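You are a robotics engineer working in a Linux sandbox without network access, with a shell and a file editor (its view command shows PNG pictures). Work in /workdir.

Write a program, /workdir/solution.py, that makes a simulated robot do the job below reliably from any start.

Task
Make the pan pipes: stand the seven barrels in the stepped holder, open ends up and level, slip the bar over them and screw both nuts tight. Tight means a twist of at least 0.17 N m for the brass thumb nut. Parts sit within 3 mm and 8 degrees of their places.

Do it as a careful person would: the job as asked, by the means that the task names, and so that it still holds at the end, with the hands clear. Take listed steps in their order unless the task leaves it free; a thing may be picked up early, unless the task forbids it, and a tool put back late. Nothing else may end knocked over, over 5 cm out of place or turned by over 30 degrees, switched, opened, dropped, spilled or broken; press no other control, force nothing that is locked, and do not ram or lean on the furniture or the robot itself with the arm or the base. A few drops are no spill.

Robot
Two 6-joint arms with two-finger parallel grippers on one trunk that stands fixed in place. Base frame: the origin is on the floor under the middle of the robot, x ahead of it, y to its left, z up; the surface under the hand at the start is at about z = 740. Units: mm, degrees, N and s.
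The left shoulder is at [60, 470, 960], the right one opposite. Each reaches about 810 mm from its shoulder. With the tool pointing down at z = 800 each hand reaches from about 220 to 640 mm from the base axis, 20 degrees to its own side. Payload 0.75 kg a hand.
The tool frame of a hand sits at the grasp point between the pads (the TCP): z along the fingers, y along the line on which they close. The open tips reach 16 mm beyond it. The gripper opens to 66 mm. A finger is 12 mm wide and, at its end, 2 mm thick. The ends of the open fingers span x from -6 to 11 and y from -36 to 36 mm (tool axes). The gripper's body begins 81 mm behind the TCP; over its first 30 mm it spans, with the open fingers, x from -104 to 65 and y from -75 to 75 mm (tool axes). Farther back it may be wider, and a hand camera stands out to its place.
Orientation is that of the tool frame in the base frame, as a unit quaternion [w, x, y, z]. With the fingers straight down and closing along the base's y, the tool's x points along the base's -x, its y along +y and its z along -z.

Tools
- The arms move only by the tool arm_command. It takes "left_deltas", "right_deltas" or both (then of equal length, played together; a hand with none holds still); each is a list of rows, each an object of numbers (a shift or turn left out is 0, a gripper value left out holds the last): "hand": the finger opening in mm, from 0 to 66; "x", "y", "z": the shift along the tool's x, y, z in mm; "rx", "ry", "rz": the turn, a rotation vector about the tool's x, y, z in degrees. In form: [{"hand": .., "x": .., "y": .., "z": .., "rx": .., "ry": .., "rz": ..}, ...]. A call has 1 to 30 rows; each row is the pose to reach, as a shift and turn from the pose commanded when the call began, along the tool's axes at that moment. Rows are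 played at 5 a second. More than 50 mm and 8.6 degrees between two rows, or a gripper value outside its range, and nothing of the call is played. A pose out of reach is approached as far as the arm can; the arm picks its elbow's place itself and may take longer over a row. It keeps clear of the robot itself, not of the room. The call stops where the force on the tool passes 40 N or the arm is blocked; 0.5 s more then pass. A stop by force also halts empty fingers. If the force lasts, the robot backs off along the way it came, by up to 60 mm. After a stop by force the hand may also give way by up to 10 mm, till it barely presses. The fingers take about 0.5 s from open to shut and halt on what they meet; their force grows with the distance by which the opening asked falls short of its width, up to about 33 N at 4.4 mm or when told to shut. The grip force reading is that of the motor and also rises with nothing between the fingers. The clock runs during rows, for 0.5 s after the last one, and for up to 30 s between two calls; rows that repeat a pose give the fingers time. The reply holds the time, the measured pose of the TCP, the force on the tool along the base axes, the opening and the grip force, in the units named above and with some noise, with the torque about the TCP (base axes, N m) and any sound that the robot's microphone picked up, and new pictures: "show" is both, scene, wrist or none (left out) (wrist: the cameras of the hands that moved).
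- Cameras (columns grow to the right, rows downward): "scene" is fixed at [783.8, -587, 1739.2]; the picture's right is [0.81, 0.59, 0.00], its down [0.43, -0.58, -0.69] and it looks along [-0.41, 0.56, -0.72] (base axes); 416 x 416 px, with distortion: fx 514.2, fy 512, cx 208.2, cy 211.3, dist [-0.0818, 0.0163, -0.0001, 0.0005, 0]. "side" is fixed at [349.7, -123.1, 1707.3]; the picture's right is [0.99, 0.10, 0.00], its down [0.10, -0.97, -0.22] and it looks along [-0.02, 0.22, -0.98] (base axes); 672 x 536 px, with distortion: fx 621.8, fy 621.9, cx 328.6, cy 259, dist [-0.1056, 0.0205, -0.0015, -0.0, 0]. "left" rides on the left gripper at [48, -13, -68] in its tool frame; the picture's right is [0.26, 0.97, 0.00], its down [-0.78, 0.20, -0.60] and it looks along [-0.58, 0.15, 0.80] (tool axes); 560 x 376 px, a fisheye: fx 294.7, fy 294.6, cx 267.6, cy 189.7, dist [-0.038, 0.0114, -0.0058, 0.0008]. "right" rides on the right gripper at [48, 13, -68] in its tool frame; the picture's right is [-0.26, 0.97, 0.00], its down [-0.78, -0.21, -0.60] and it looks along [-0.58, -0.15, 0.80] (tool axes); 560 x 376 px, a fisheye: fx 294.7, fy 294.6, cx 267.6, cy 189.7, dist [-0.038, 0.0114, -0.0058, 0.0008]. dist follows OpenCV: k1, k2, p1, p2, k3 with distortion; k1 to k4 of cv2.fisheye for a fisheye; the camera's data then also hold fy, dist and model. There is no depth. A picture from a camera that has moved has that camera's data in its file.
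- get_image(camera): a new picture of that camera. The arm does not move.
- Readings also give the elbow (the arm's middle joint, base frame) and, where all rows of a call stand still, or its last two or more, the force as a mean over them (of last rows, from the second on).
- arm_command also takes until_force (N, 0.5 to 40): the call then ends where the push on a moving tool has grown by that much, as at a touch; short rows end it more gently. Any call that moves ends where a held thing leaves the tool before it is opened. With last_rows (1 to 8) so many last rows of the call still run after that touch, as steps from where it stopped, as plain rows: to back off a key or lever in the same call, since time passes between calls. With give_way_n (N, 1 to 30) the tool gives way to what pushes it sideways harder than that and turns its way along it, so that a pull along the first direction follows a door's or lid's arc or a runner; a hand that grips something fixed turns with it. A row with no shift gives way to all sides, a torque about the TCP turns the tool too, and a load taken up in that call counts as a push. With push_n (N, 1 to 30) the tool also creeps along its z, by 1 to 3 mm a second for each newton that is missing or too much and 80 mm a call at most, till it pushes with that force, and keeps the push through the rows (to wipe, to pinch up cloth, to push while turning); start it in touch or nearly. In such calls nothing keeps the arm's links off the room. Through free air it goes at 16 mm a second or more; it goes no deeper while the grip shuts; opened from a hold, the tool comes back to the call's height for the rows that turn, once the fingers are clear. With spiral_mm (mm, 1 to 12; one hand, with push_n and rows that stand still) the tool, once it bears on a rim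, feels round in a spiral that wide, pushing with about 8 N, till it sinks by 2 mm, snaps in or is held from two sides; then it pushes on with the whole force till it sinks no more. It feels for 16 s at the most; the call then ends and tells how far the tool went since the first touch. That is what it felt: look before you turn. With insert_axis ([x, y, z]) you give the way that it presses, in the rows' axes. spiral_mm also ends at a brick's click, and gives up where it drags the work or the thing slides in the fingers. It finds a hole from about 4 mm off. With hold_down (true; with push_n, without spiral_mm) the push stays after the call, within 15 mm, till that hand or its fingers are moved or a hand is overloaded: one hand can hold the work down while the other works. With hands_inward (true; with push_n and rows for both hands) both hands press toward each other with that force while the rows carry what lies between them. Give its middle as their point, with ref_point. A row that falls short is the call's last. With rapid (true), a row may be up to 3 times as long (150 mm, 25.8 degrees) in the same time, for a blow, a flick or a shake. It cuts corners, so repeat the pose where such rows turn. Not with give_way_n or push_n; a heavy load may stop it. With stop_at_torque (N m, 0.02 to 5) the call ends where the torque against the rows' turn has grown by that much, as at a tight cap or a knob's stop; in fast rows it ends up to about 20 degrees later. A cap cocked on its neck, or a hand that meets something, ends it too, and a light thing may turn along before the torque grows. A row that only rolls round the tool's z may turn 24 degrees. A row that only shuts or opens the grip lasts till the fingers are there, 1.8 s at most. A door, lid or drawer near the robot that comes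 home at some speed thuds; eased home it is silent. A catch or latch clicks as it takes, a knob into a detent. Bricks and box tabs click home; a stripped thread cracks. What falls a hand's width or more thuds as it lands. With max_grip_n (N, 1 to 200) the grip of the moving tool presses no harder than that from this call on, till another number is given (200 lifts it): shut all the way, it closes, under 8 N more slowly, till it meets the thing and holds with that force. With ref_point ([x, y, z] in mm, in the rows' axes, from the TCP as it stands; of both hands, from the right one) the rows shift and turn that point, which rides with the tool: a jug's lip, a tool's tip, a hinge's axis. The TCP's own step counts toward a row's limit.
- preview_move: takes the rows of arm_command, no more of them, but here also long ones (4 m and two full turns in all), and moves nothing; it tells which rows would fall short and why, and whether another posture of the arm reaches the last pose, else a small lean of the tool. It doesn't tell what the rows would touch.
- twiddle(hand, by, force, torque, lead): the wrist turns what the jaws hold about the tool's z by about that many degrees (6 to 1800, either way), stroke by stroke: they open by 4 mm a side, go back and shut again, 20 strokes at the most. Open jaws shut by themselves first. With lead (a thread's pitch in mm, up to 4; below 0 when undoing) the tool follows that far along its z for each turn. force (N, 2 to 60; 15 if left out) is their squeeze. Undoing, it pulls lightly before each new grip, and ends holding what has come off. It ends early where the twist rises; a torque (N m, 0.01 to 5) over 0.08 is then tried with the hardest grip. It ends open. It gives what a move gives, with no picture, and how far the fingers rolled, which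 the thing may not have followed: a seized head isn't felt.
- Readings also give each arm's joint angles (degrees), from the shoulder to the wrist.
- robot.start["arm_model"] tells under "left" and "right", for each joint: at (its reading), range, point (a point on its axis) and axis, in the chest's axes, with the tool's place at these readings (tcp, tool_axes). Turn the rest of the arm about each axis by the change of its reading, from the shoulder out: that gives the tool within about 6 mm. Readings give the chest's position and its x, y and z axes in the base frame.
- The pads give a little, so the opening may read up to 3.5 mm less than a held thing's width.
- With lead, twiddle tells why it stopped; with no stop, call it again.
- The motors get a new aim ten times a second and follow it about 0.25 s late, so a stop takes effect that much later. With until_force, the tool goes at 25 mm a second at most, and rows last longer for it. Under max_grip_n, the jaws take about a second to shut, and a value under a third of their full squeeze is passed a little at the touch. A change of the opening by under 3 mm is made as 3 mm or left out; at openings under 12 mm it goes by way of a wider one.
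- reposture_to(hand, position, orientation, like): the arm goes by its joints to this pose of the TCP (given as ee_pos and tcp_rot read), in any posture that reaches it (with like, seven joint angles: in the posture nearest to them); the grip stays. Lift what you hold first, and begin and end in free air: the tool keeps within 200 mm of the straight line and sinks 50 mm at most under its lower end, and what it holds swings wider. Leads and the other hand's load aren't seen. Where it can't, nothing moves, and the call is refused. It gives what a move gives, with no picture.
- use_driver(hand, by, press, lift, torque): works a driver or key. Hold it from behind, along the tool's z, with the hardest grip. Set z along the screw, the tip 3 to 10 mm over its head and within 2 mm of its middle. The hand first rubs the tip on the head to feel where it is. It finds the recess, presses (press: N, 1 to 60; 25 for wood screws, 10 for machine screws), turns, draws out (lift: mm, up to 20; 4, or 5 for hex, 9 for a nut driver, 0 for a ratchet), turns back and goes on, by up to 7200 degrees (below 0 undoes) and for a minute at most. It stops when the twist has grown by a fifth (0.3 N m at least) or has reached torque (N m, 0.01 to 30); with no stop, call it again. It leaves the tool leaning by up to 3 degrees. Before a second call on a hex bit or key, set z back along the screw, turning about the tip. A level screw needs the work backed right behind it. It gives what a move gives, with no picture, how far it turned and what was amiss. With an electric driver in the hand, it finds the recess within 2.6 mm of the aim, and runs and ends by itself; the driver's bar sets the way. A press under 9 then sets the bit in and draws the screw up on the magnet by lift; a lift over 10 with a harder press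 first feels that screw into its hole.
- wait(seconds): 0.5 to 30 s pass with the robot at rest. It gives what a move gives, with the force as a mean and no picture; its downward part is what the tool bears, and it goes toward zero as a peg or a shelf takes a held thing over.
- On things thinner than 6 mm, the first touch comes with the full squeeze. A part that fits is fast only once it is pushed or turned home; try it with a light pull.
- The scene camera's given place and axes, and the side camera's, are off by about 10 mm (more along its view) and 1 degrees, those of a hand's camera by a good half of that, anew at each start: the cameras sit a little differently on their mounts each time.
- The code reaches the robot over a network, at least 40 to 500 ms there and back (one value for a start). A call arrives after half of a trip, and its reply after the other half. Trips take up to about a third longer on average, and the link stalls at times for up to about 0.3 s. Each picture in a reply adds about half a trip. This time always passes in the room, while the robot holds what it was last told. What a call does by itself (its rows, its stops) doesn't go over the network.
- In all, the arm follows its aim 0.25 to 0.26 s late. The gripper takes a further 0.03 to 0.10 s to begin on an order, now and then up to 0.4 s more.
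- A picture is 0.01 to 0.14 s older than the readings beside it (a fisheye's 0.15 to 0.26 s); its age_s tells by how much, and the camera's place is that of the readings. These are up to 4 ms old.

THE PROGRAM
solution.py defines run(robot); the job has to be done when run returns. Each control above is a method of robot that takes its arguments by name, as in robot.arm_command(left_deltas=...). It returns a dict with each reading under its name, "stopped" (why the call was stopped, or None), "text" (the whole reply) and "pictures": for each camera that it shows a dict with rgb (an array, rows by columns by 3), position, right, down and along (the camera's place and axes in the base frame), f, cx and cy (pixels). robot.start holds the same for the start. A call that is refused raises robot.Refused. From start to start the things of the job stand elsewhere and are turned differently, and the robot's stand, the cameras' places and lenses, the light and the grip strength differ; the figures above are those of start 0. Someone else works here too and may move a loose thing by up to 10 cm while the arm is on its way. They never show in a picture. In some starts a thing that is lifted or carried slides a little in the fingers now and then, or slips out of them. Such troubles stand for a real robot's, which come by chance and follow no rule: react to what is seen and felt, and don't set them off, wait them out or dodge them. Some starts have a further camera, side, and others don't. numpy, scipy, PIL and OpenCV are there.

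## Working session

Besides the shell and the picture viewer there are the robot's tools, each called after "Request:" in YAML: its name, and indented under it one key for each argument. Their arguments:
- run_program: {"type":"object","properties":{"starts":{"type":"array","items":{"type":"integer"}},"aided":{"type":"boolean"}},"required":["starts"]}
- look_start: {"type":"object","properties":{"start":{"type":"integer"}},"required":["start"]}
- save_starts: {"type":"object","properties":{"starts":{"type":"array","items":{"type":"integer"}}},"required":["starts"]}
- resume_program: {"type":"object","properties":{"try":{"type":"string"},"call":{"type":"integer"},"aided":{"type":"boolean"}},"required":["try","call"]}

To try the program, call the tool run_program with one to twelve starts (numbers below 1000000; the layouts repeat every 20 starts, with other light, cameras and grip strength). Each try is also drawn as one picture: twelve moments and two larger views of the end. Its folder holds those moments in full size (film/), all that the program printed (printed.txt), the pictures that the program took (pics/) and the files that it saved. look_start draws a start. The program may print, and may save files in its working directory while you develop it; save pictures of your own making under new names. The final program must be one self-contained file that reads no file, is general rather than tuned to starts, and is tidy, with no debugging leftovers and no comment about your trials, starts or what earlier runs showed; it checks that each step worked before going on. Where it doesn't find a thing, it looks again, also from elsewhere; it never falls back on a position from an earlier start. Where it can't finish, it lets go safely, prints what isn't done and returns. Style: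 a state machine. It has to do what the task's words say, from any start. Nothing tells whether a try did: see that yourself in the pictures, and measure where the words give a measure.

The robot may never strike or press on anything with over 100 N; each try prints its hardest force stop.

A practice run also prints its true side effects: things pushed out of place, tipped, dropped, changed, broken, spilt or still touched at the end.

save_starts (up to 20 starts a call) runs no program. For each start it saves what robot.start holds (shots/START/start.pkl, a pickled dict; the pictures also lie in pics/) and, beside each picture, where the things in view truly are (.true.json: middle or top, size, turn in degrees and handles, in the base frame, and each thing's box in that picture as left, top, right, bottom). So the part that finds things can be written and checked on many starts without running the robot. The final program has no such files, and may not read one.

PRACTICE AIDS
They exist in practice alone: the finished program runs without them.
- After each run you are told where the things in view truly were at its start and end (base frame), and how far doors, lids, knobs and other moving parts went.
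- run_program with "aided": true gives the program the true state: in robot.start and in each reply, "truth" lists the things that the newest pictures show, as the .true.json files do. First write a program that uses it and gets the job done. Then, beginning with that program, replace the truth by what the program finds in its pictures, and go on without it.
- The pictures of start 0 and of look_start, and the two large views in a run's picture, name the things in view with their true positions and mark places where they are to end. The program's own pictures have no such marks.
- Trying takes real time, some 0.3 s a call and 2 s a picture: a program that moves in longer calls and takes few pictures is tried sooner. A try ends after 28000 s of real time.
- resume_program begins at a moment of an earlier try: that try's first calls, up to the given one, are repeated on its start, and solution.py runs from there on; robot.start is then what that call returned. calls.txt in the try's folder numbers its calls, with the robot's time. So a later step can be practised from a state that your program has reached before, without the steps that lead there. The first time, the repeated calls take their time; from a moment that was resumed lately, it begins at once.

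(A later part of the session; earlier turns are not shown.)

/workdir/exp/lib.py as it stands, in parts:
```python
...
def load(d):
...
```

Request:
run_program:
  starts: [406,431,452,473,494,516,537,558]

```text
start 406: the program ran to its end; ended at 1570 s after 552 calls; force stops 0; side effects: none; picture: runs/034_start406/film.png
truly, at the start (base frame, mm): red felt pen barrel middle [458.0, 205.0, 806.0], turned -90.0 degrees; orange felt pen barrel middle [398.0, -145.0, 800.0], turned -90.0 degrees; yellow felt pen barrel middle [458.0, -115.0, 794.0], turned -90.0 degrees; green felt pen barrel middle [458.0, 265.0, 792.0], turned -90.0 degrees; blue felt pen barrel middle [338.0, 175.0, 788.0], turned -90.0 degrees; purple felt pen barrel middle [398.0, 235.0, 784.0], turned -90.0 degrees; pink felt pen barrel middle [458.0, -175.0, 780.0], turned -90.0 degrees; slotted brown bar middle [348.0, 25.0, 763.0], turned -90.0 degrees; brass thumb nut middle [308.0, 241.0, 758.0], turned -19.0 degrees; brass thumb nut middle [492.0, -214.0, 758.0], turned -123.0 degrees; stepped pipe holder middle [443.0, 45.0, 806.0], turned -90.0 degrees; pan pipes kit board middle [398.0, 45.0, 758.0], turned -90.0 degrees
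truly, at the end (base frame, mm): red felt pen barrel middle [443.0, 96.0, 814.0], turned 31.0 degrees; orange felt pen barrel middle [444.0, 79.0, 820.0], turned -165.0 degrees; yellow felt pen barrel middle [443.0, 61.0, 826.0], turned -136.0 degrees; green felt pen barrel middle [443.0, 44.0, 828.0], turned -59.0 degrees; blue felt pen barrel middle [443.0, 27.0, 832.0], turned 2.0 degrees; purple felt pen barrel middle [443.0, 11.0, 836.0], turned -88.0 degrees; pink felt pen barrel middle [443.0, -7.0, 840.0], turned 75.0 degrees; slotted brown bar middle [443.0, 45.0, 846.0], turned -91.0 degrees; brass thumb nut middle [443.0, 133.0, 857.0], turned 16.0 degrees; brass thumb nut middle [443.0, -43.0, 857.0], turned -91.0 degrees; orange t-shirt middle [694.0, -444.0, 776.0], its own corners (two of the hem, then the upper outer ends) [[698.0, -523.0, 745.0], [690.0, -451.0, 745.0], [792.0, -394.0, 745.0], [617.0, -499.0, 745.0]], the middle of its top edge [717.0, -360.0, 749.0], 20% lying open; white washing tub middle [703.0, -447.0, 780.0], turned 0.0 degrees
left nut: tight; 3 strokes met 0.18 N m, after 6.2 turns
right nut: tight; 3 strokes met 0.18 N m, after 6.2 turns
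The pan pipes are made.

start 431: the program ran to its end; ended at 1945 s after 663 calls; force stops 0; side effects: none; picture: runs/034_start431/film.png
truly, at the start (base frame, mm): red felt pen barrel middle [458.0, 255.0, 806.0], turned -90.0 degrees; orange felt pen barrel middle [398.0, -95.0, 800.0], turned -90.0 degrees; yellow felt pen barrel middle [458.0, -65.0, 794.0], turned -90.0 degrees; green felt pen barrel middle [458.0, 315.0, 792.0], turned -90.0 degrees; blue felt pen barrel middle [338.0, 225.0, 788.0], turned -90.0 degrees; purple felt pen barrel middle [398.0, 285.0, 784.0], turned -90.0 degrees; pink felt pen barrel middle [458.0, -125.0, 780.0], turned -90.0 degrees; slotted brown bar middle [348.0, 75.0, 763.0], turned -90.0 degrees; brass thumb nut middle [297.0, 251.0, 758.0], turned -24.0 degrees; brass thumb nut middle [453.0, -175.0, 751.0], turned 18.0 degrees; stepped pipe holder middle [443.0, 95.0, 806.0], turned -90.0 degrees; pan pipes kit board middle [398.0, 95.0, 758.0], turned -90.0 degrees
truly, at the end (base frame, mm): red felt pen barrel middle [443.0, 145.0, 814.0], turned -75.0 degrees; orange felt pen barrel middle [443.0, 129.0, 820.0], turned -120.0 degrees; yellow felt pen barrel middle [443.0, 112.0, 826.0], turned -135.0 degrees; green felt pen barrel middle [443.0, 95.0, 828.0], turned -121.0 degrees; blue felt pen barrel middle [443.0, 78.0, 832.0], turned 151.0 degrees; purple felt pen barrel middle [443.0, 61.0, 836.0], turned -116.0 degrees; pink felt pen barrel middle [443.0, 44.0, 840.0], turned -135.0 degrees; slotted brown bar middle [443.0, 94.0, 846.0], turned -90.0 degrees; brass thumb nut middle [443.0, 183.0, 857.0], turned 75.0 degrees; brass thumb nut middle [443.0, 7.0, 857.0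], turned 106.0 degrees; orange t-shirt middle [694.0, -394.0, 776.0], its own corners (two of the hem, then the upper outer ends) [[698.0, -473.0, 745.0], [690.0, -401.0, 745.0], [792.0, -345.0, 745.0], [617.0, -449.0, 745.0]], the middle of its top edge [717.0, -310.0, 749.0], 20% lying open
left nut: tight; 3 strokes met 0.18 N m, after 6.3 turns
right nut: tight; 3 strokes met 0.18 N m, after 6.6 turns
The pan pipes are made.

start 452: the program ran to its end; ended at 2184 s after 860 calls; force stops 0; side effects: none; picture: runs/034_start452/film.png
truly, at the start (base frame, mm): red felt pen barrel middle [508.0, 205.0, 806.0], turned -90.0 degrees; orange felt pen barrel middle [448.0, -145.0, 800.0], turned -90.0 degrees; yellow felt pen barrel middle [508.0, -115.0, 794.0], turned -90.0 degrees; green felt pen barrel middle [508.0, 265.0, 792.0], turned -90.0 degrees; blue felt pen barrel middle [388.0, 175.0, 788.0], turned -90.0 degrees; purple felt pen barrel middle [448.0, 235.0, 784.0], turned -90.0 degrees; pink felt pen barrel middle [508.0, -175.0, 780.0], turned -90.0 degrees; slotted brown bar middle [398.0, 25.0, 763.0], turned -90.0 degrees; brass thumb nut middle [378.0, 245.0, 758.0], turned 90.0 degrees; brass thumb nut middle [358.0, -195.0, 758.0], turned -13.0 degrees; stepped pipe holder middle [493.0, 45.0, 806.0], turned -90.0 degrees; pan pipes kit board middle [448.0, 45.0, 758.0], turned -90.0 degrees
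truly, at the end (base frame, mm): red felt pen barrel middle [493.0, 96.0, 814.0], turned -75.0 degrees; orange felt pen barrel middle [493.0, 79.0, 820.0], turned -112.0 degrees; yellow felt pen barrel middle [493.0, 62.0, 826.0], turned -3.0 degrees; green felt pen barrel middle [493.0, 44.0, 828.0], turned -45.0 degrees; blue felt pen barrel middle [493.0, 28.0, 832.0], turned -45.0 degrees; purple felt pen barrel middle [493.0, 11.0, 836.0], turned -105.0 degrees; pink felt pen barrel middle [493.0, -6.0, 840.0], turned -105.0 degrees; slotted brown bar middle [493.0, 44.0, 846.0], turned -90.0 degrees; brass thumb nut middle [493.0, 133.0, 857.0], turned 26.0 degrees; brass thumb nut middle [493.0, -43.0, 857.0], turned 83.0 degrees
orange: it did not go in
orange: it did not go in
blue: it did not go in
left nut: tight; 3 strokes met 0.18 N m, after 7.3 turns
right nut: tight; 3 strokes met 0.18 N m, after 6.6 turns
The pan pipes are made.

start 473: the program ran to its end; ended at 767 s after 275 calls; force stops 0; side effects: none; picture: runs/034_start473/film.png
truly, at the start (base frame, mm): red felt pen barrel middle [458.0, 205.0, 806.0], turned -90.0 degrees; orange felt pen barrel middle [398.0, -145.0, 800.0], turned -90.0 degrees; yellow felt pen barrel middle [458.0, -115.0, 794.0], turned -90.0 degrees; green felt pen barrel middle [458.0, 265.0, 792.0], turned -90.0 degrees; blue felt pen barrel middle [338.0, 175.0, 788.0], turned -90.0 degrees; purple felt pen barrel middle [398.0, 235.0, 784.0], turned -90.0 degrees; pink felt pen barrel middle [458.0, -175.0, 780.0], turned -90.0 degrees; slotted brown bar middle [348.0, 25.0, 763.0], turned -90.0 degrees; brass thumb nut middle [499.0, 187.0, 758.0], turned 94.0 degrees; brass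 thumb nut middle [424.0, -210.0, 758.0], turned -88.0 degrees; stepped pipe holder middle [443.0, 45.0, 806.0], turned -90.0 degrees; pan pipes kit board middle [398.0, 45.0, 758.0], turned -90.0 degrees
truly, at the end (base frame, mm): red felt pen barrel middle [442.0, 97.0, 814.0], turned 91.0 degrees; orange felt pen barrel middle [442.0, 79.0, 820.0], turned -121.0 degrees; yellow felt pen barrel middle [442.0, 62.0, 826.0], turned -135.0 degrees; green felt pen barrel middle [443.0, 46.0, 828.0], turned -74.0 degrees; blue felt pen barrel middle [443.0, 29.0, 832.0], turned -46.0 degrees; purple felt pen barrel middle [442.0, 12.0, 836.0], turned -75.0 degrees; pink felt pen barrel middle [442.0, -6.0, 840.0], turned -165.0 degrees; slotted brown bar middle [443.0, 46.0, 846.0], turned -90.0 degrees; brass thumb nut middle [482.0, 134.0, 758.0], turned 96.0 degrees; brass thumb nut middle [424.0, -210.0, 758.0], turned -88.0 degrees; orange t-shirt middle [694.0, -444.0, 776.0], its own corners (two of the hem, then the upper outer ends) [[698.0, -523.0, 745.0], [690.0, -451.0, 745.0], [792.0, -395.0, 745.0], [617.0, -499.0, 745.0]], the middle of its top edge [717.0, -360.0, 749.0], 20% lying open
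left nut: it is not where it should be
left nut: no grip takes it there
left nut: no grip takes it there
left nut: no grip takes it there
left nut: no grip takes it there
left nut: no grip takes it there
left nut: no grip takes it there
left nut: no grip takes it there
left nut: no grip takes it there
left nut: no grip takes it there
left nut: no grip takes it there
left nut: no grip takes it there
left nut: no grip takes it there
left nut: no grip takes it there
left nut: no grip takes it there
left nut: no grip takes it there
Not done: left nut, right nut

start 494: the program ran to its end; ended at 1677 s after 578 calls; force stops 0; side effects: none; picture: runs/034_start494/film.png
truly, at the start (base frame, mm): red felt pen barrel middle [458.0, 205.0, 806.0], turned -90.0 degrees; orange felt pen barrel middle [398.0, -145.0, 800.0], turned -90.0 degrees; yellow felt pen barrel middle [458.0, -115.0, 794.0], turned -90.0 degrees; green felt pen barrel middle [458.0, 265.0, 792.0], turned -90.0 degrees; blue felt pen barrel middle [338.0, 175.0, 788.0], turned -90.0 degrees; purple felt pen barrel middle [398.0, 235.0, 784.0], turned -90.0 degrees; pink felt pen barrel middle [458.0, -175.0, 780.0], turned -90.0 degrees; slotted brown bar middle [348.0, 25.0, 763.0], turned -90.0 degrees; brass thumb nut middle [328.0, 245.0, 758.0], turned 90.0 degrees; brass thumb nut middle [363.0, -211.0, 758.0], turned 53.0 degrees; stepped pipe holder middle [443.0, 45.0, 806.0], turned -90.0 degrees; pan pipes kit board middle [398.0, 45.0, 758.0], turned -90.0 degrees
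truly, at the end (base frame, mm): red felt pen barrel middle [444.0, 95.0, 814.0], turned -30.0 degrees; orange felt pen barrel middle [444.0, 78.0, 820.0], turned -122.0 degrees; yellow felt pen barrel middle [444.0, 61.0, 826.0], turned -165.0 degrees; green felt pen barrel middle [443.0, 44.0, 828.0], turned -30.0 degrees; blue felt pen barrel middle [443.0, 27.0, 832.0], turned -62.0 degrees; purple felt pen barrel middle [443.0, 11.0, 836.0], turned -76.0 degrees; pink felt pen barrel middle [443.0, -7.0, 840.0], turned -135.0 degrees; slotted brown bar middle [443.0, 44.0, 846.0], turned -90.0 degrees; brass thumb nut middle [443.0, 133.0, 857.0], turned -13.0 degrees; brass thumb nut middle [443.0, -43.0, 857.0], turned -18.0 degrees; orange t-shirt middle [694.0, -444.0, 776.0], its own corners (two of the hem, then the upper outer ends) [[698.0, -523.0, 745.0], [690.0, -451.0, 745.0], [792.0, -395.0, 745.0], [617.0, -499.0, 745.0]], the middle of its top edge [717.0, -360.0, 749.0], 20% lying open
left nut: tight; 3 strokes met 0.18 N m, after 6.3 turns
right nut: it is not where it should be
right nut: tight; 3 strokes met 0.18 N m, after 6.3 turns
The pan pipes are made.

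start 516: the program ran to its end; ended at 1556 s after 576 calls; force stops 0; side effects: none; picture: runs/034_start516/film.png
truly, at the start (base frame, mm): red felt pen barrel middle [408.0, 255.0, 806.0], turned -90.0 degrees; orange felt pen barrel middle [348.0, -95.0, 800.0], turned -90.0 degrees; yellow felt pen barrel middle [408.0, -65.0, 794.0], turned -90.0 degrees; green felt pen barrel middle [408.0, 315.0, 792.0], turned -90.0 degrees; blue felt pen barrel middle [288.0, 225.0, 788.0], turned -90.0 degrees; purple felt pen barrel middle [348.0, 285.0, 784.0], turned -90.0 degrees; pink felt pen barrel middle [408.0, -125.0, 780.0], turned -90.0 degrees; slotted brown bar middle [298.0, 75.0, 763.0], turned -90.0 degrees; brass thumb nut middle [286.0, 282.0, 758.0], turned 50.0 degrees; brass thumb nut middle [277.0, -188.0, 747.0], turned 63.0 degrees; stepped pipe holder middle [393.0, 95.0, 806.0], turned -90.0 degrees; pan pipes kit board middle [348.0, 95.0, 758.0], turned -90.0 degrees
truly, at the end (base frame, mm): red felt pen barrel middle [394.0, 146.0, 814.0], turned -135.0 degrees; orange felt pen barrel middle [394.0, 129.0, 820.0], turned 104.0 degrees; yellow felt pen barrel middle [393.0, 112.0, 826.0], turned -136.0 degrees; green felt pen barrel middle [393.0, 95.0, 828.0], turned 144.0 degrees; blue felt pen barrel middle [393.0, 79.0, 832.0], turned 149.0 degrees; purple felt pen barrel middle [393.0, 62.0, 836.0], turned 75.0 degrees; pink felt pen barrel middle [393.0, 44.0, 840.0], turned -135.0 degrees; slotted brown bar middle [393.0, 95.0, 846.0], turned -90.0 degrees; brass thumb nut middle [393.0, 183.0, 857.0], turned 37.0 degrees; brass thumb nut middle [393.0, 7.0, 857.0], turned -123.0 degrees; orange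 t-shirt middle [644.0, -394.0, 776.0], its own corners (two of the hem, then the upper outer ends) [[648.0, -473.0, 745.0], [640.0, -401.0, 745.0], [742.0, -345.0, 745.0], [567.0, -449.0, 745.0]], the middle of its top edge [667.0, -310.0, 749.0], 20% lying open; white washing tub middle [653.0, -397.0, 780.0], turned 0.0 degrees
left nut: tight; 3 strokes met 0.18 N m, after 6.3 turns
right nut: tight; 3 strokes met 0.18 N m, after 6.2 turns
The pan pipes are made.

start 537: the program ran to its end; ended at 1938 s after 603 calls; force stops 0; side effects: none; picture: runs/034_start537/film.png
truly, at the start (base frame, mm): red felt pen barrel middle [408.0, 205.0, 806.0], turned -90.0 degrees; orange felt pen barrel middle [348.0, -145.0, 800.0], turned -90.0 degrees; yellow felt pen barrel middle [408.0, -115.0, 794.0], turned -90.0 degrees; green felt pen barrel middle [408.0, 265.0, 792.0], turned -90.0 degrees; blue felt pen barrel middle [288.0, 175.0, 788.0], turned -90.0 degrees; purple felt pen barrel middle [348.0, 235.0, 784.0], turned -90.0 degrees; pink felt pen barrel middle [408.0, -175.0, 780.0], turned -90.0 degrees; slotted brown bar middle [298.0, 25.0, 763.0], turned -90.0 degrees; brass thumb nut middle [494.0, 188.0, 747.0], turned -76.0 degrees; brass thumb nut middle [372.0, -185.0, 758.0], turned -100.0 degrees; stepped pipe holder middle [393.0, 45.0, 806.0], turned -90.0 degrees; pan pipes kit board middle [348.0, 45.0, 758.0], turned -90.0 degrees
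truly, at the end (base frame, mm): red felt pen barrel middle [394.0, 95.0, 814.0], turned -135.0 degrees; orange felt pen barrel middle [394.0, 78.0, 820.0], turned -165.0 degrees; yellow felt pen barrel middle [393.0, 61.0, 826.0], turned 15.0 degrees; green felt pen barrel middle [393.0, 44.0, 828.0], turned -38.0 degrees; blue felt pen barrel middle [393.0, 27.0, 832.0], turned 71.0 degrees; purple felt pen barrel middle [393.0, 10.0, 836.0], turned -75.0 degrees; pink felt pen barrel middle [393.0, -7.0, 840.0], turned -136.0 degrees; slotted brown bar middle [393.0, 44.0, 846.0], turned -90.0 degrees; brass thumb nut middle [393.0, 133.0, 857.0], turned 44.0 degrees; brass thumb nut middle [393.0, -43.0, 857.0], turned 66.0 degrees; orange t-shirt middle [644.0, -444.0, 776.0], its own corners (two of the hem, then the upper outer ends) [[648.0, -523.0, 745.0], [640.0, -451.0, 745.0], [742.0, -395.0, 745.0], [567.0, -499.0, 745.0]], the middle of its top edge [667.0, -360.0, 749.0], 20% lying open; white washing tub middle [653.0, -447.0, 780.0], turned 0.0 degrees
left nut: it is not where it should be
left nut: tight; 3 strokes met 0.18 N m, after 6.3 turns
right nut: tight; 3 strokes met 0.18 N m, after 6.3 turns
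The pan pipes are made.

start 558: the program ran to its end; ended at 1731 s after 626 calls; force stops 0; side effects: none; picture: runs/034_start558/film.png
truly, at the start (base frame, mm): red felt pen barrel middle [408.0, 255.0, 806.0], turned -90.0 degrees; orange felt pen barrel middle [348.0, -95.0, 800.0], turned -90.0 degrees; yellow felt pen barrel middle [408.0, -65.0, 794.0], turned -90.0 degrees; green felt pen barrel middle [408.0, 315.0, 792.0], turned -90.0 degrees; blue felt pen barrel middle [288.0, 225.0, 788.0], turned -90.0 degrees; purple felt pen barrel middle [348.0, 285.0, 784.0], turned -90.0 degrees; pink felt pen barrel middle [408.0, -125.0, 780.0], turned -90.0 degrees; slotted brown bar middle [298.0, 75.0, 763.0], turned -90.0 degrees; brass thumb nut middle [278.0, 295.0, 758.0], turned 90.0 degrees; brass thumb nut middle [386.0, -222.0, 747.0], turned 83.0 degrees; stepped pipe holder middle [393.0, 95.0, 806.0], turned -90.0 degrees; pan pipes kit board middle [348.0, 95.0, 758.0], turned -90.0 degrees
truly, at the end (base frame, mm): red felt pen barrel middle [393.0, 146.0, 814.0], turned 15.0 degrees; orange felt pen barrel middle [393.0, 129.0, 820.0], turned -105.0 degrees; yellow felt pen barrel middle [393.0, 112.0, 826.0], turned -135.0 degrees; green felt pen barrel middle [393.0, 95.0, 828.0], turned 120.0 degrees; blue felt pen barrel middle [393.0, 79.0, 832.0], turned -166.0 degrees; purple felt pen barrel middle [394.0, 61.0, 836.0], turned -93.0 degrees; pink felt pen barrel middle [393.0, 45.0, 840.0], turned -135.0 degrees; slotted brown bar middle [393.0, 96.0, 846.0], turned -90.0 degrees; brass thumb nut middle [393.0, 184.0, 857.0], turned 140.0 degrees; brass thumb nut middle [393.0, 8.0, 857.0],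 turned -153.0 degrees; orange t-shirt middle [644.0, -394.0, 776.0], its own corners (two of the hem, then the upper outer ends) [[648.0, -473.0, 745.0], [640.0, -401.0, 745.0], [742.0, -344.0, 745.0], [567.0, -449.0, 745.0]], the middle of its top edge [667.0, -310.0, 749.0], 20% lying open; white washing tub middle [653.0, -397.0, 780.0], turned 0.0 degrees
red: it did not go in
left nut: tight; 3 strokes met 0.18 N m, after 6.2 turns
right nut: tight; 3 strokes met 0.18 N m, after 6.4 turns
The pan pipes are made.
```

View /workdir/runs/034_start473/film.png

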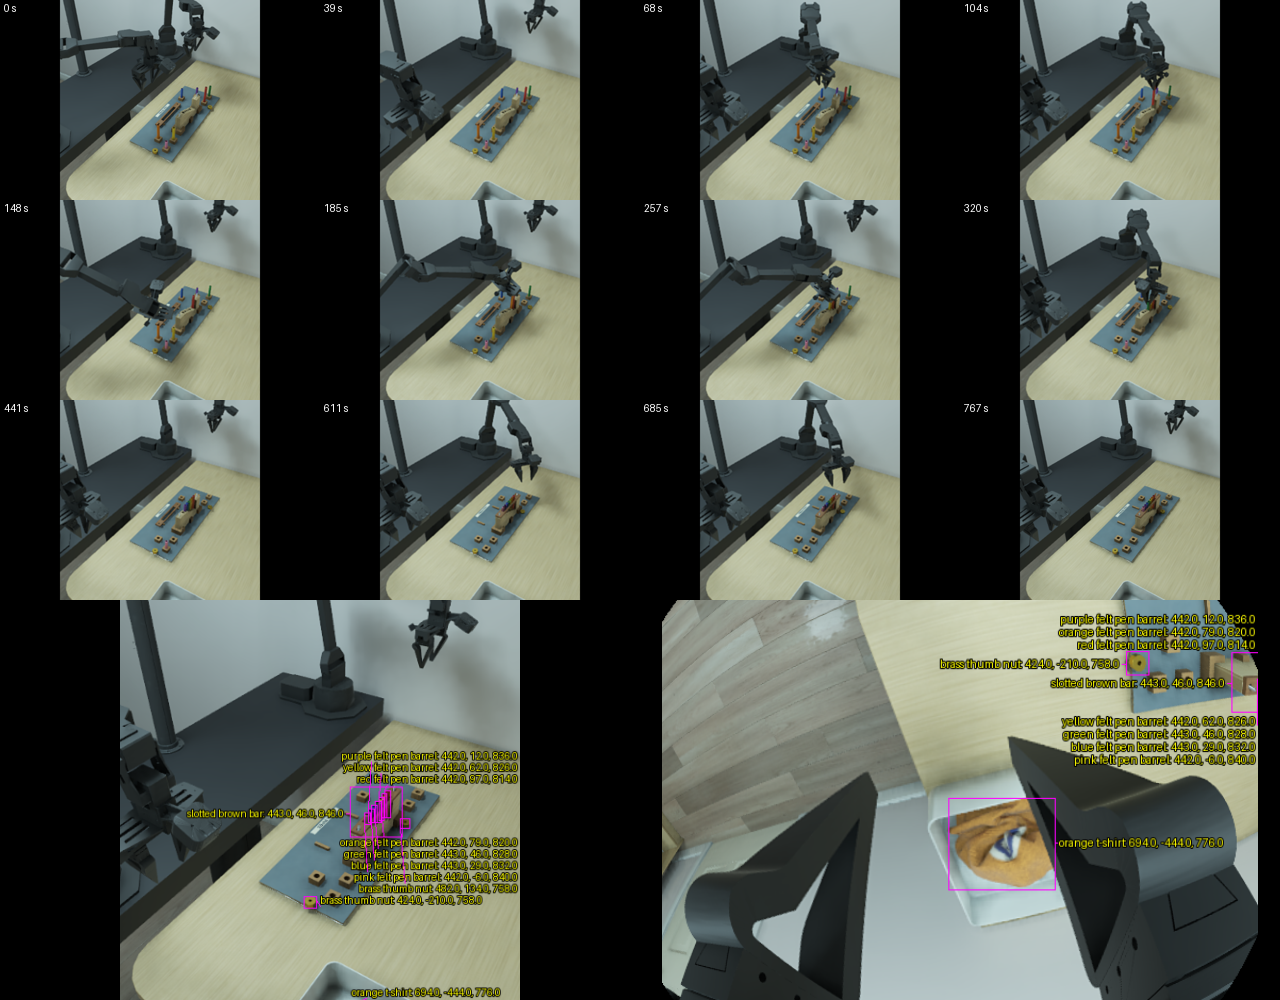

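```bash
cd /workdir && ls runs/034_start473 runs/034_start473/pics | tail -30; tail -30 runs/034_start473/calls.txt | cut -c1-200; cat mk.sh; cat exp/dev.py; ls exp tmp | head -150; nproc
```

```text
282_left.json
282_left.png
284_left.json
284_left.png
286_left.json
286_left.png
287_left.json
287_left.png
288_left.json
288_left.png
291_left.json
291_left.png
292_left.json
292_left.png
294_left.json
294_left.png
297_left.json
297_left.png
300_left.json
300_left.png
301_left.json
301_left.png
302_left.json
302_left.png
303_left.json
303_left.png
305_left.json
305_left.png
306_left.json
306_left.png
246 587.5 s arm_command
247 592.9 s arm_command
248 597.8 s arm_command
249 599.3 s arm_command
250 602.5 s arm_command
251 604.4 s arm_command
252 611.4 s arm_command
253 613.8 s arm_command
254 620.8 s arm_command
255 624.9 s arm_command
256 627.3 s arm_command
257 634.5 s arm_command
258 637.5 s arm_command
259 644.3 s arm_command
260 653.9 s arm_command
261 661.4 s arm_command
262 669.0 s arm_command
263 677.1 s arm_command
264 685.2 s arm_command
265 693.3 s arm_command
266 701.4 s arm_command
267 709.2 s arm_command
268 716.8 s arm_command
269 724.6 s arm_command
270 732.1 s arm_command
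271 739.4 s arm_command
272 746.9 s arm_command
273 754.5 s arm_command
274 762.1 s arm_command
275 766.9 s arm_command
#!/bin/bash
# mk.sh final | mk.sh [extra files] (dev build)
cd /workdir; S="src/geo.py src/kin.py src/track.py src/kit.py src/world.py src/blob.py src/arm.py src/plan.py src/job.py"
if [ "$1" != final ]; then S="$S exp/dev.py $*"; fi
python3 -c "import sys; open('solution.py','w').write('\n\n\n'.join(open(f).read().strip() for f in sys.argv[1:])+'\n')" $S
python3 -c "exec(open('solution.py').read())"


import pickle, time, sys, os, traceback
np.set_printoptions(suppress=True,precision=1,linewidth=220)
class Stream(list):
    def __init__(s,name): s.f=open(name,'wb')
    def append(s,x):
        pickle.dump(x,s.f); s.f.flush()
        if isinstance(x,tuple): list.append(s,(x[0],x[1],{k:v for k,v in x[2].items() if k!='pictures'}))
def unstream(name):
    f=open(name,'rb'); out=[]
    while True:
        try: out.append(pickle.load(f))
        except (EOFError,pickle.UnpicklingError): return out[0] if len(out)==1 and isinstance(out[0],list) else out
class Rec:
    """records calls"""
    def __init__(s,robot): s._r=robot; s.start=robot.start; s.Refused=robot.Refused; s.log=Stream('log.pkl'); s.log.append(('start',{},robot.start)); s.base=0; s.t=robot.start['time_s']
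    def n(s): return s.base+len(s.log)-1
    def __getattr__(s,name):
        if name.startswith('_'): raise AttributeError(name)
        f=getattr(s._r,name)
        def g(**k):
            if s.t-s.start['time_s']>CAP or time.time()-T0>REALCAP: raise KeyboardInterrupt
            o=f(**k); s.log.append((name,k,o)); s.t=o.get('time_s',s.t)
            if 'reach' in o.get('text','') : print('   !reach', s.n(),[l[:200] for l in o['text'].split('\n') if 'reach' in l])
            if o.get('stopped'): print('   !stopped', s.n(), o['stopped'][:120])
            for key in o:
                if 'sound' in key or 'heard' in key or 'micro' in key: print('   !sound',s.n(),key,o[key])
            return o
        return g
def overlay(world,arm,view,wanted,name,s=2):
    names,E,_=world.edges(arm,view,wanted)
    im=cv2.resize(np.clip((view.rgb[...,::-1]/255)**.8*270,0,255).astype(np.uint8),None,fx=s,fy=s,interpolation=cv2.INTER_CUBIC)
    if len(E.point):
        off,ok=E.search(view,np.full(len(E.point),4.))
        for p,n,o,k in zip(E.pixel,E.normal,off,ok):
            a=tuple(((p+.5)*s-.5).round().astype(int))
            cv2.circle(im,a,1,(0,255,0) if k and abs(o)<.8 else (0,0,255),-1)
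    cv2.imwrite(name,im,[cv2.IMWRITE_JPEG_QUALITY,80])
def P(T): return f'{T[:3,3]} z{T[:3,2]*57.3}'
def TH(T): return f'th{math.acos(np.clip(-T[2,2],-1,1))/DEG*(-1 if T[2,0]>0 else 1):.0f} az{math.atan2(-T[0,1],T[1,1])/DEG:.0f}'
_fit=World.fit
def fit(s,arm,view,wanted,rounds=3):
    m=_fit(s,arm,view,wanted,rounds); s.marks=m; s.allmarks={**getattr(s,'allmarks',{}),**m}; return m
World.fit=fit
JOB=[]
def truth_of(job,name):
    tr=job.robot.log[-1][2].get('truth') or []
    b=[t for t in (job.robot.start.get('truth') or [])+tr if 'board' in t['name']]
    if not b or name is None: return ''
    b=np.array(b[-1]['centre'],float); b[2]=740; key='nut' if 'nut' in name else 'brown bar' if name=='bar' else name+' felt'
    c=apply(job.world.pose_of(name),PIECES[name].middle); ts=[t for t in tr if key in t['name']]
    if not ts: return ''
    t=min(ts,key=lambda t:np.linalg.norm(np.array(t['centre'])-b-c)); return f"| est-true {c-(np.array(t['centre'])-b)} tilt {tilt_of(job.world.pose_of(name))/DEG:.0f}/{t['tilt']}"
_obs=World.observe
def observe(s,arm,view,wanted,rounds=3):
    a=arm.tool(); s.allmarks={}; b=pickle.dumps((s,arm)); r=_obs(s,arm,view,wanted,rounds); n=arm.robot.n(); d=difference(a,arm.tool()); job=JOB[0]; ref={k for k,(c,v) in s.allmarks.items() if not r.confirm(k)}
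    SNAP.append(dict(n=n,side=arm.side,name=job.name,wanted=list(wanted),before=b,after=pickle.dumps((s,arm))))
    print(f'  look {n} {arm.side[0]} {TH(arm.tool())} d',d[:3],np.degrees(d[3:]),' '.join(f'{k}:{c}/{v:.2f}' for k,(c,v) in sorted(s.allmarks.items()) if k in('board','holder','fingers',job.name) or v<.7),'REFUTED '+str(ref) if ref else '',truth_of(job,job.name) if job.name and job.part.known else '')
    overlay(s,arm,view,wanted,f'o{n:04d}_{arm.side}.jpg'); return r
World.observe=observe
_re=Crew.recheck
def recheck(s,moves,pivot):
    a=s.world.pose_of(s.name); p,g,m=_re(s,moves,pivot); print(f'      recheck {s.name} gain {g:.3f} match {m:.2f} d',apply(p,pivot)-apply(a,pivot),f'{np.linalg.norm(difference(a,p)[3:])/DEG:.1f}deg', ('hand '+str(apply(inv(s.part.pose),PAD))+' %.1f'%(math.atan2(s.part.pose[0,2],-s.part.pose[2,2])/DEG)) if s.part.arm else P(s.part.pose)); return p,g,m
Crew.recheck=recheck
_rp=resting_pose
def resting_pose(*a):
    t=time.time(); p=_rp(*a); m=''
    if p is not None:
        pa=[x.patch(a[1]) for x in a[0]]; e,c,h=sum(x.score(p) for x in pa); m=f'{P(p)} match {e/c:.2f} holes {h/c:.3f} stray {sum(np.maximum(x.evidence,0).mean() for x in pa)/e-1:.2f}'
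    print(f'      resting {time.time()-t:.1f}s spot',a[1],m); return p
_ease=Arm.ease; TR=[]
def ease(s,point,shift,urge):
    _ease(s,point,shift,urge); TR.append((apply(s.tool(),point),s.robot.log[-1][2][s.side+'_force'][2]))
Arm.ease=ease
_desc=Arm.descend
def descend(s,point,goal,*a,**k):
    TR.clear(); g=apply(s.tool(),point)-goal; ok=_desc(s,point,goal,*a,**k)
    print('      descend',s.robot.n(),'%.1f'%ok,'(%.1f %.1f %.0f)'%tuple(g),' '.join('(%.1f %.1f %.0f|%.0f)'%(*(p-goal),f) for p,f in TR)); return ok
Arm.descend=descend
_glide=Arm.glide
def glide(s,poses,**k):
    n=s.robot.n()
    try: _glide(s,poses,**k)
    finally:
        job=JOB[0]; o=s.robot.log[-1][2]; w,x,y,z=o[s.side+'_tcp_rot']; R=Rotation.from_quat([x,y,z,w]).as_matrix()
        tr=[(t['centre'],t['tilt']) for c in s.robot.log[n-s.robot.base+1:] for t in c[2].get('truth') or [] if 'holder' in t['name']]; c=apply(job.world.site.pose,job.on_stud(0)); tr+=[t['yaw'] for t in o.get('truth') or [] if 'nut' in t['name'] and np.hypot(*(t['centre']-c)[:2])<20]
        print(f"      glide {len(poses)} torque {-R[:,2]@o[s.side+'_moment']:.2f} F {o[s.side+'_force']} w {s.width} height {job.nut_height():.1f} turns {job.turns[job.name]:.1f}",TH(s.tool()),'pad',apply(s.tool(),PAD)-job.on_stud(0),tr)
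Arm.glide=glide
def wrap(name):
    f=getattr(Job,name)
    def g(s,*a,**k):
        print(f'== {name} {s.name} call {s.robot.n()} t {s.robot.t:.0f} real {time.time()-T0:.0f}'); STATES.append(dict(n=s.robot.n(),state=name,job=pickle.dumps(s))); return f(s,*a,**k)
    g.__name__=name; setattr(Job,name,g)
for _n in 'wake survey choose search pick carry lay insert reach_nut spin tighten inspect recover give_up leave'.split():
    if _n!='choose': wrap(_n)
Arm.__getstate__=lambda s:{k:v for k,v in vars(s).items() if k not in('robot','view')}
Job.__getstate__=lambda s:{k:v for k,v in vars(s).items() if k!='robot'}
Node.__getstate__=lambda s:{k:v for k,v in vars(s).items() if k!='solids'}
for _c in [v for v in list(globals().values()) if isinstance(v,type) and v.__module__==__name__]:
    _c.__module__='__main__'; setattr(sys.modules['__main__'],_c.__name__,_c)
def revive(w):
    for n,p in w.parts.items(): p.solids=PIECES[n].solids if n in PIECES else globals()[n+'_solids']()
T0=time.time()
RESUME=None; CAP=2800; REALCAP=3300
def run(robot):
    global SNAP,STATES
    import signal
    def alarm(*a): raise KeyboardInterrupt
    try: signal.signal(signal.SIGALRM,alarm); signal.alarm(REALCAP+120)
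    except ValueError: pass
    robot=Rec(robot); SNAP=Stream('snaps.pkl'); STATES=Stream('states.pkl')
    try:
        if RESUME:
            st=[s for s in unstream(f'/workdir/runs/{RESUME[0]}/states.pkl') if s['n']==RESUME[1]][-1]
            job=pickle.loads(st['job']); job.robot=robot; robot.base=RESUME[1]; open('base.txt','w').write(str(RESUME[1])); revive(job.world)
            for a in job.arms:
                a.robot=robot
                if a.side in robot.start['pictures']: a.view=View(robot.start['pictures'][a.side])
            JOB.append(job); Job.wake=lambda s:getattr(s,st['state'])
        else:
            job=Job(robot); JOB.append(job)
        job.run(); print('END t',robot.t,'calls',robot.n(),'real %.0f'%(time.time()-T0))
    except KeyboardInterrupt: print('CAPPED t',robot.t)
    except Exception: print(traceback.format_exc())
    print('\n'.join(['.'*60]*60))
exp:
a1.py
a2.py
a3.py
a4.py
a5.py
a6.py
ba0.py
ba1.pkl
ba1.py
balib.py
base.py
bf.py
bf2.py
dev.py
e1.py
e2.py
e3.py
e4.py
e5.py
e6.py
e7.py
f1.py
f2.py
f4.py
f5.py
g0.py
k0.py
k1.py
lib.py
model.py
mounts.pkl
replay.py
setup.py
t1.py
t2.py
t3.py
t4.py
t5.py
t6.py
tb.py
views.pkl
views2.pkl
x_drop.py
x_tight.py

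tmp:
b1.py
b2.py
b3.py
c1.py
c2.py
cs.py
cum.py
e29.py
e30.py
e31.py
ed.py
endview.py
f1.py
f2.py
f3.py
fd.pkl
fd.py
fd2.py
fd3.py
fd4.py
fr.pkl
fr.py
g1.py
gates.pkl
gp.py
h.py
h2.py
hue.py
j1.py
j2.py
j3.py
k.py
k1.py
k2.py
k3.py
k4.py
k5.py
lagd.py
log.pkl
n.py
nv.py
o0000_left.jpg
o0000_right.jpg
o0003_right.jpg
o0004_right.jpg
o0005_right.jpg
o0007_left.jpg
o0008_left.jpg
o0009_left.jpg
o0012_left.jpg
o0020_left.jpg
o0022_left.jpg
o0024_left.jpg
o0025_left.jpg
o0029_left.jpg
o0044_left.jpg
o0046_left.jpg
o0049_left.jpg
o0055_left.jpg
o0057_left.jpg
o0059_left.jpg
o0060_left.jpg
o0079_left.jpg
o0081_left.jpg
o0084_left.jpg
o0094_left.jpg
o0096_left.jpg
off.py
p1.py
p2.py
p3.py
p4.py
q1.py
r1.py
r2.py
ref.py
slips.py
smoke.py
snaps.pkl
snd.py
sum.sh
t0.py
w1.py
2
```

```bash
cd /workdir && cat exp/lib.py | head -40; cat tmp/p4.py; cat tmp/smoke.py; cat exp/x_drop.py; cat tmp/ed.py; python3 - <<'E'
import cv2,numpy as np
ims=[cv2.imread(f'runs/034_start473/pics/{n}_left.png') for n in (287,288,291,292,305,306)]
cv2.imwrite('v/a.png',np.vstack([np.hstack(ims[i:i+2]) for i in (0,2,4)]))
E
ls runs/034_start473; python3 - <<'E'
import json,glob
S={}
for f in sorted(glob.glob('/workdir/shots/*/pics/*scene*.true.json')+glob.glob('/workdir/shots/*/*scene*.true.json')):
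    t=json.load(open(f)); t=t if isinstance(t,list) else t.get('things',t)
    b=[x for x in t if 'board' in x['name']]
    n=[x['centre'] for x in t if 'nut' in x['name']]
    if b: print(f.split('/')[3],b[0]['centre'],b[0].get('yaw'),[(c[0]-b[0]['centre'][0],c[1]-b[0]['centre'][1],c[2]) for c in n])
E
```

```text
import sys,pickle,os
for f in ('geo','kin','track','kit','world','arm','blob','plan'): exec(open(f'/workdir/src/{f}.py').read())
np.set_printoptions(suppress=True,precision=2,linewidth=200)
import __main__
def unstream(name):
    f=open(name,'rb'); out=[]
    while True:
        try: out.append(pickle.load(f))
        except (EOFError,pickle.UnpicklingError): return out[0] if len(out)==1 and isinstance(out[0],list) else out
def load(d):
    L=unstream(d+'/log.pkl'); S=unstream(d+'/snaps.pkl')
    off=0
    if os.path.exists(d+'/base.txt'): off=int(open(d+'/base.txt').read())
    for s in S:
        n=s['n']-off
        while s['side'] not in L[n][2]['pictures']: n-=1
        s['view']=View(L[n][2]['pictures'][s['side']])
    return L,S
def P(T): return f'{T[:3,3]} z{T[:3,2]*57.3}'
exec(open('/workdir/exp/dev.py').read().split('def overlay')[1].split('_fit=')[0].join(['def overlay','']))
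def fresh(b):
    w,a=pickle.loads(b)
    for n,p in w.parts.items():
        p.solids=barrel_solids(n) if n in BARRELS else nut_solids() if 'nut' in n else globals()[n+'_solids']()
    return w,a
_fit=World.fit
def fit(s,*a,**k):
    s.marks=_fit(s,*a,**k); return s.marks
World.fit=fit
def marks(w): return ' '.join(f'{k}:{c}/{v:.2f}' for k,(c,v) in sorted(w.marks.items()))
import sys; sys.argv=['x','y']
exec(open('/workdir/tmp/p1.py').read())
for s in (0,1,2,3,4,10):
    w,arms,th,b=load_start(s); print('start',s,b)
    for n,p in PIECES.items(): w.parts[n].pose=w.pose_of('holder')@p.seat; w.parts[n].known=True
    for name in NUTS:
        ter=Terrain(w,name); piece=PIECES[name]; seated=apply(w.pose_of('holder'),(0,NUTS[name],110))
        az=np.radians(np.arange(360,-360,-4))
        for arm in arms:
            out=[]
            for tilt in (0,5,10,15,20,26):
                tools=np.array([turning_pose(seated,a,tilt*DEG) for a in az])
                free,roomy=(np.isfinite(ter.rate(arm,tools,wd)) for wd in (piece.width,piece.parted))
                runs=np.cumsum(~free); best=0
                for run in set(runs[roomy]):
                    f,l=np.flatnonzero(roomy&(runs==run))[[0,-1]]; best=max(best,(l-f)*4)
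                out.append(best)
            q=arm.postures(turning_pose(seated,0,0)[None])[0]
            way=apply(w.site.pose,seated)-arm.chain.shoulder
            print('  ',name,arm.side,out,'dist %.0f'%np.hypot(*way[:2]),'q',(q/DEG).round(),'crook',round(arm.chain.crook/DEG), 'low',(arm.low/DEG).round(),(arm.high/DEG).round())
import pickle,sys,collections
exec(open('/workdir/solution.py').read())
def unstream(name):
    f=open(name,'rb'); out=[]
    while True:
        try: out.append(pickle.load(f))
        except (EOFError,pickle.UnpicklingError): return out
L=unstream('/workdir/runs/'+sys.argv[1]+'/log.pkl'); N=int(sys.argv[2])
class R:
    start=L[0][2]; i=0
    class Refused(Exception): pass
    def go(s,name,k):
        s.i+=1
        if s.i>N: print('replayed',N); raise SystemExit
        if L[s.i][0]!=name or L[s.i][1].get('show')!=k.get('show'): print('diverged at',s.i,name,L[s.i][0]); raise SystemExit
        return L[s.i][2]
    def arm_command(s,**k): return s.go('arm_command',k)
    def get_image(s,**k): return s.go('get_image',k)
run(R())


_carry=Job.carry; DONE=set(); DROPS={}
def carry(s):
    if not DROPS:
        rng=np.random.default_rng(int(abs(s.robot.start['left_ee_pos'][0])*10+abs(s.robot.start['right_ee_pos'][1])*100)+SEED)
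        for n in rng.choice(list(BARRELS),NB,replace=False): DROPS[str(n)]=rng.uniform(.05,1)
        DROPS['bar']=rng.uniform(.05,1); print('DROPS',DROPS)
    if s.name in DROPS and s.name not in DONE:
        DONE.add(s.name); f=DROPS[s.name]
        _,_,s.berth,s.way=s.plan(s.part.pose,s.arm)
        goal=s.arm.joints(s.raised(s.over_target(s.berth.lead_in+30))); s.rise()
        s.swing(s.arm.tool(s.arm.q+(goal-s.arm.q)*f))
        s.arm.still(3,hand=s.piece.width+12); s.arm.still(3,hand=0); s.robot.wait(seconds=2)
        o=s.robot.get_image(camera='scene'); key='brown bar' if s.name=='bar' else s.name+' felt'
        print('DROPPED',s.name,'%.2f'%f,P(s.world.pose_of(s.name)),[(t['centre'],t['tilt'],t.get('yaw')) for t in o.get('truth') or [] if key in t['name']])
    return _carry(s)
carry.__name__='carry'; Job.carry=carry
_choose=Job.choose
def choose(s):
    st=_choose(s)
    return s.leave if s.name in NUTS else st
Job.choose=choose
SEED=0; NB=2; CAP=2200
def sub(f,a,b):
    f='/workdir/'+f; s=open(f).read(); assert s.count(a)==1,(f,a,s.count(a)); open(f,'w').write(s.replace(a,b))
calls.txt
film
film.png
pics
printed.txt
solution.py
0 [398.0, 95.0, 758.0] -90.0 [(94.0, 201.0, 758.0), (-93.0, -273.0, 753.0)]
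1 [398.0, 45.0, 758.0] -90.0 [(99.0, 189.0, 758.0), (-56.0, -259.0, 758.0)]
10 [348.0, 95.0, 758.0] -90.0 [(-78.0, 193.0, 758.0), (149.0, -218.0, 747.0)]
11 [398.0, 95.0, 758.0] -90.0 [(-101.0, 156.0, 758.0), (55.0, -270.0, 751.0)]
12 [448.0, 45.0, 758.0] -90.0 [(-70.0, 200.0, 758.0), (-90.0, -240.0, 758.0)]
13 [398.0, 45.0, 758.0] -90.0 [(101.0, 142.0, 758.0), (26.0, -255.0, 758.0)]
14 [398.0, 45.0, 758.0] -90.0 [(-70.0, 200.0, 758.0), (-35.0, -256.0, 758.0)]
15 [448.0, 45.0, 758.0] -90.0 [(-99.0, 142.0, 758.0), (-13.0, -228.0, 758.0)]
16 [348.0, 95.0, 758.0] -90.0 [(-62.0, 187.0, 758.0), (-71.0, -283.0, 747.0)]
17 [348.0, 45.0, 758.0] -90.0 [(146.0, 143.0, 747.0), (24.0, -230.0, 758.0)]
18 [348.0, 95.0, 758.0] -90.0 [(-70.0, 200.0, 758.0), (38.0, -317.0, 747.0)]
19 [398.0, 145.0, 758.0] -90.0 [(-70.0, 200.0, 758.0), (39.0, -282.0, 747.0)]
2 [448.0, 45.0, 758.0] -90.0 [(-39.0, 188.0, 758.0), (54.0, -320.0, 747.0)]
3 [348.0, 45.0, 758.0] -90.0 [(-48.0, 191.0, 758.0), (-63.0, -294.0, 747.0)]
4 [398.0, 145.0, 758.0] -90.0 [(-70.0, 200.0, 758.0), (-20.0, -297.0, 747.0)]
5 [348.0, 45.0, 758.0] -90.0 [(-57.0, 200.0, 758.0), (-40.0, -248.0, 758.0)]
6 [398.0, 45.0, 758.0] -90.0 [(-90.0, 196.0, 758.0), (94.0, -259.0, 758.0)]
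7 [348.0, 45.0, 758.0] -90.0 [(-70.0, 200.0, 758.0), (100.0, -256.0, 758.0)]
8 [398.0, 145.0, 758.0] -90.0 [(-76.0, 180.0, 758.0), (-35.0, -229.0, 758.0)]
9 [398.0, 95.0, 758.0] -90.0 [(-108.0, 153.0, 758.0), (-77.0, -249.0, 758.0)]
```

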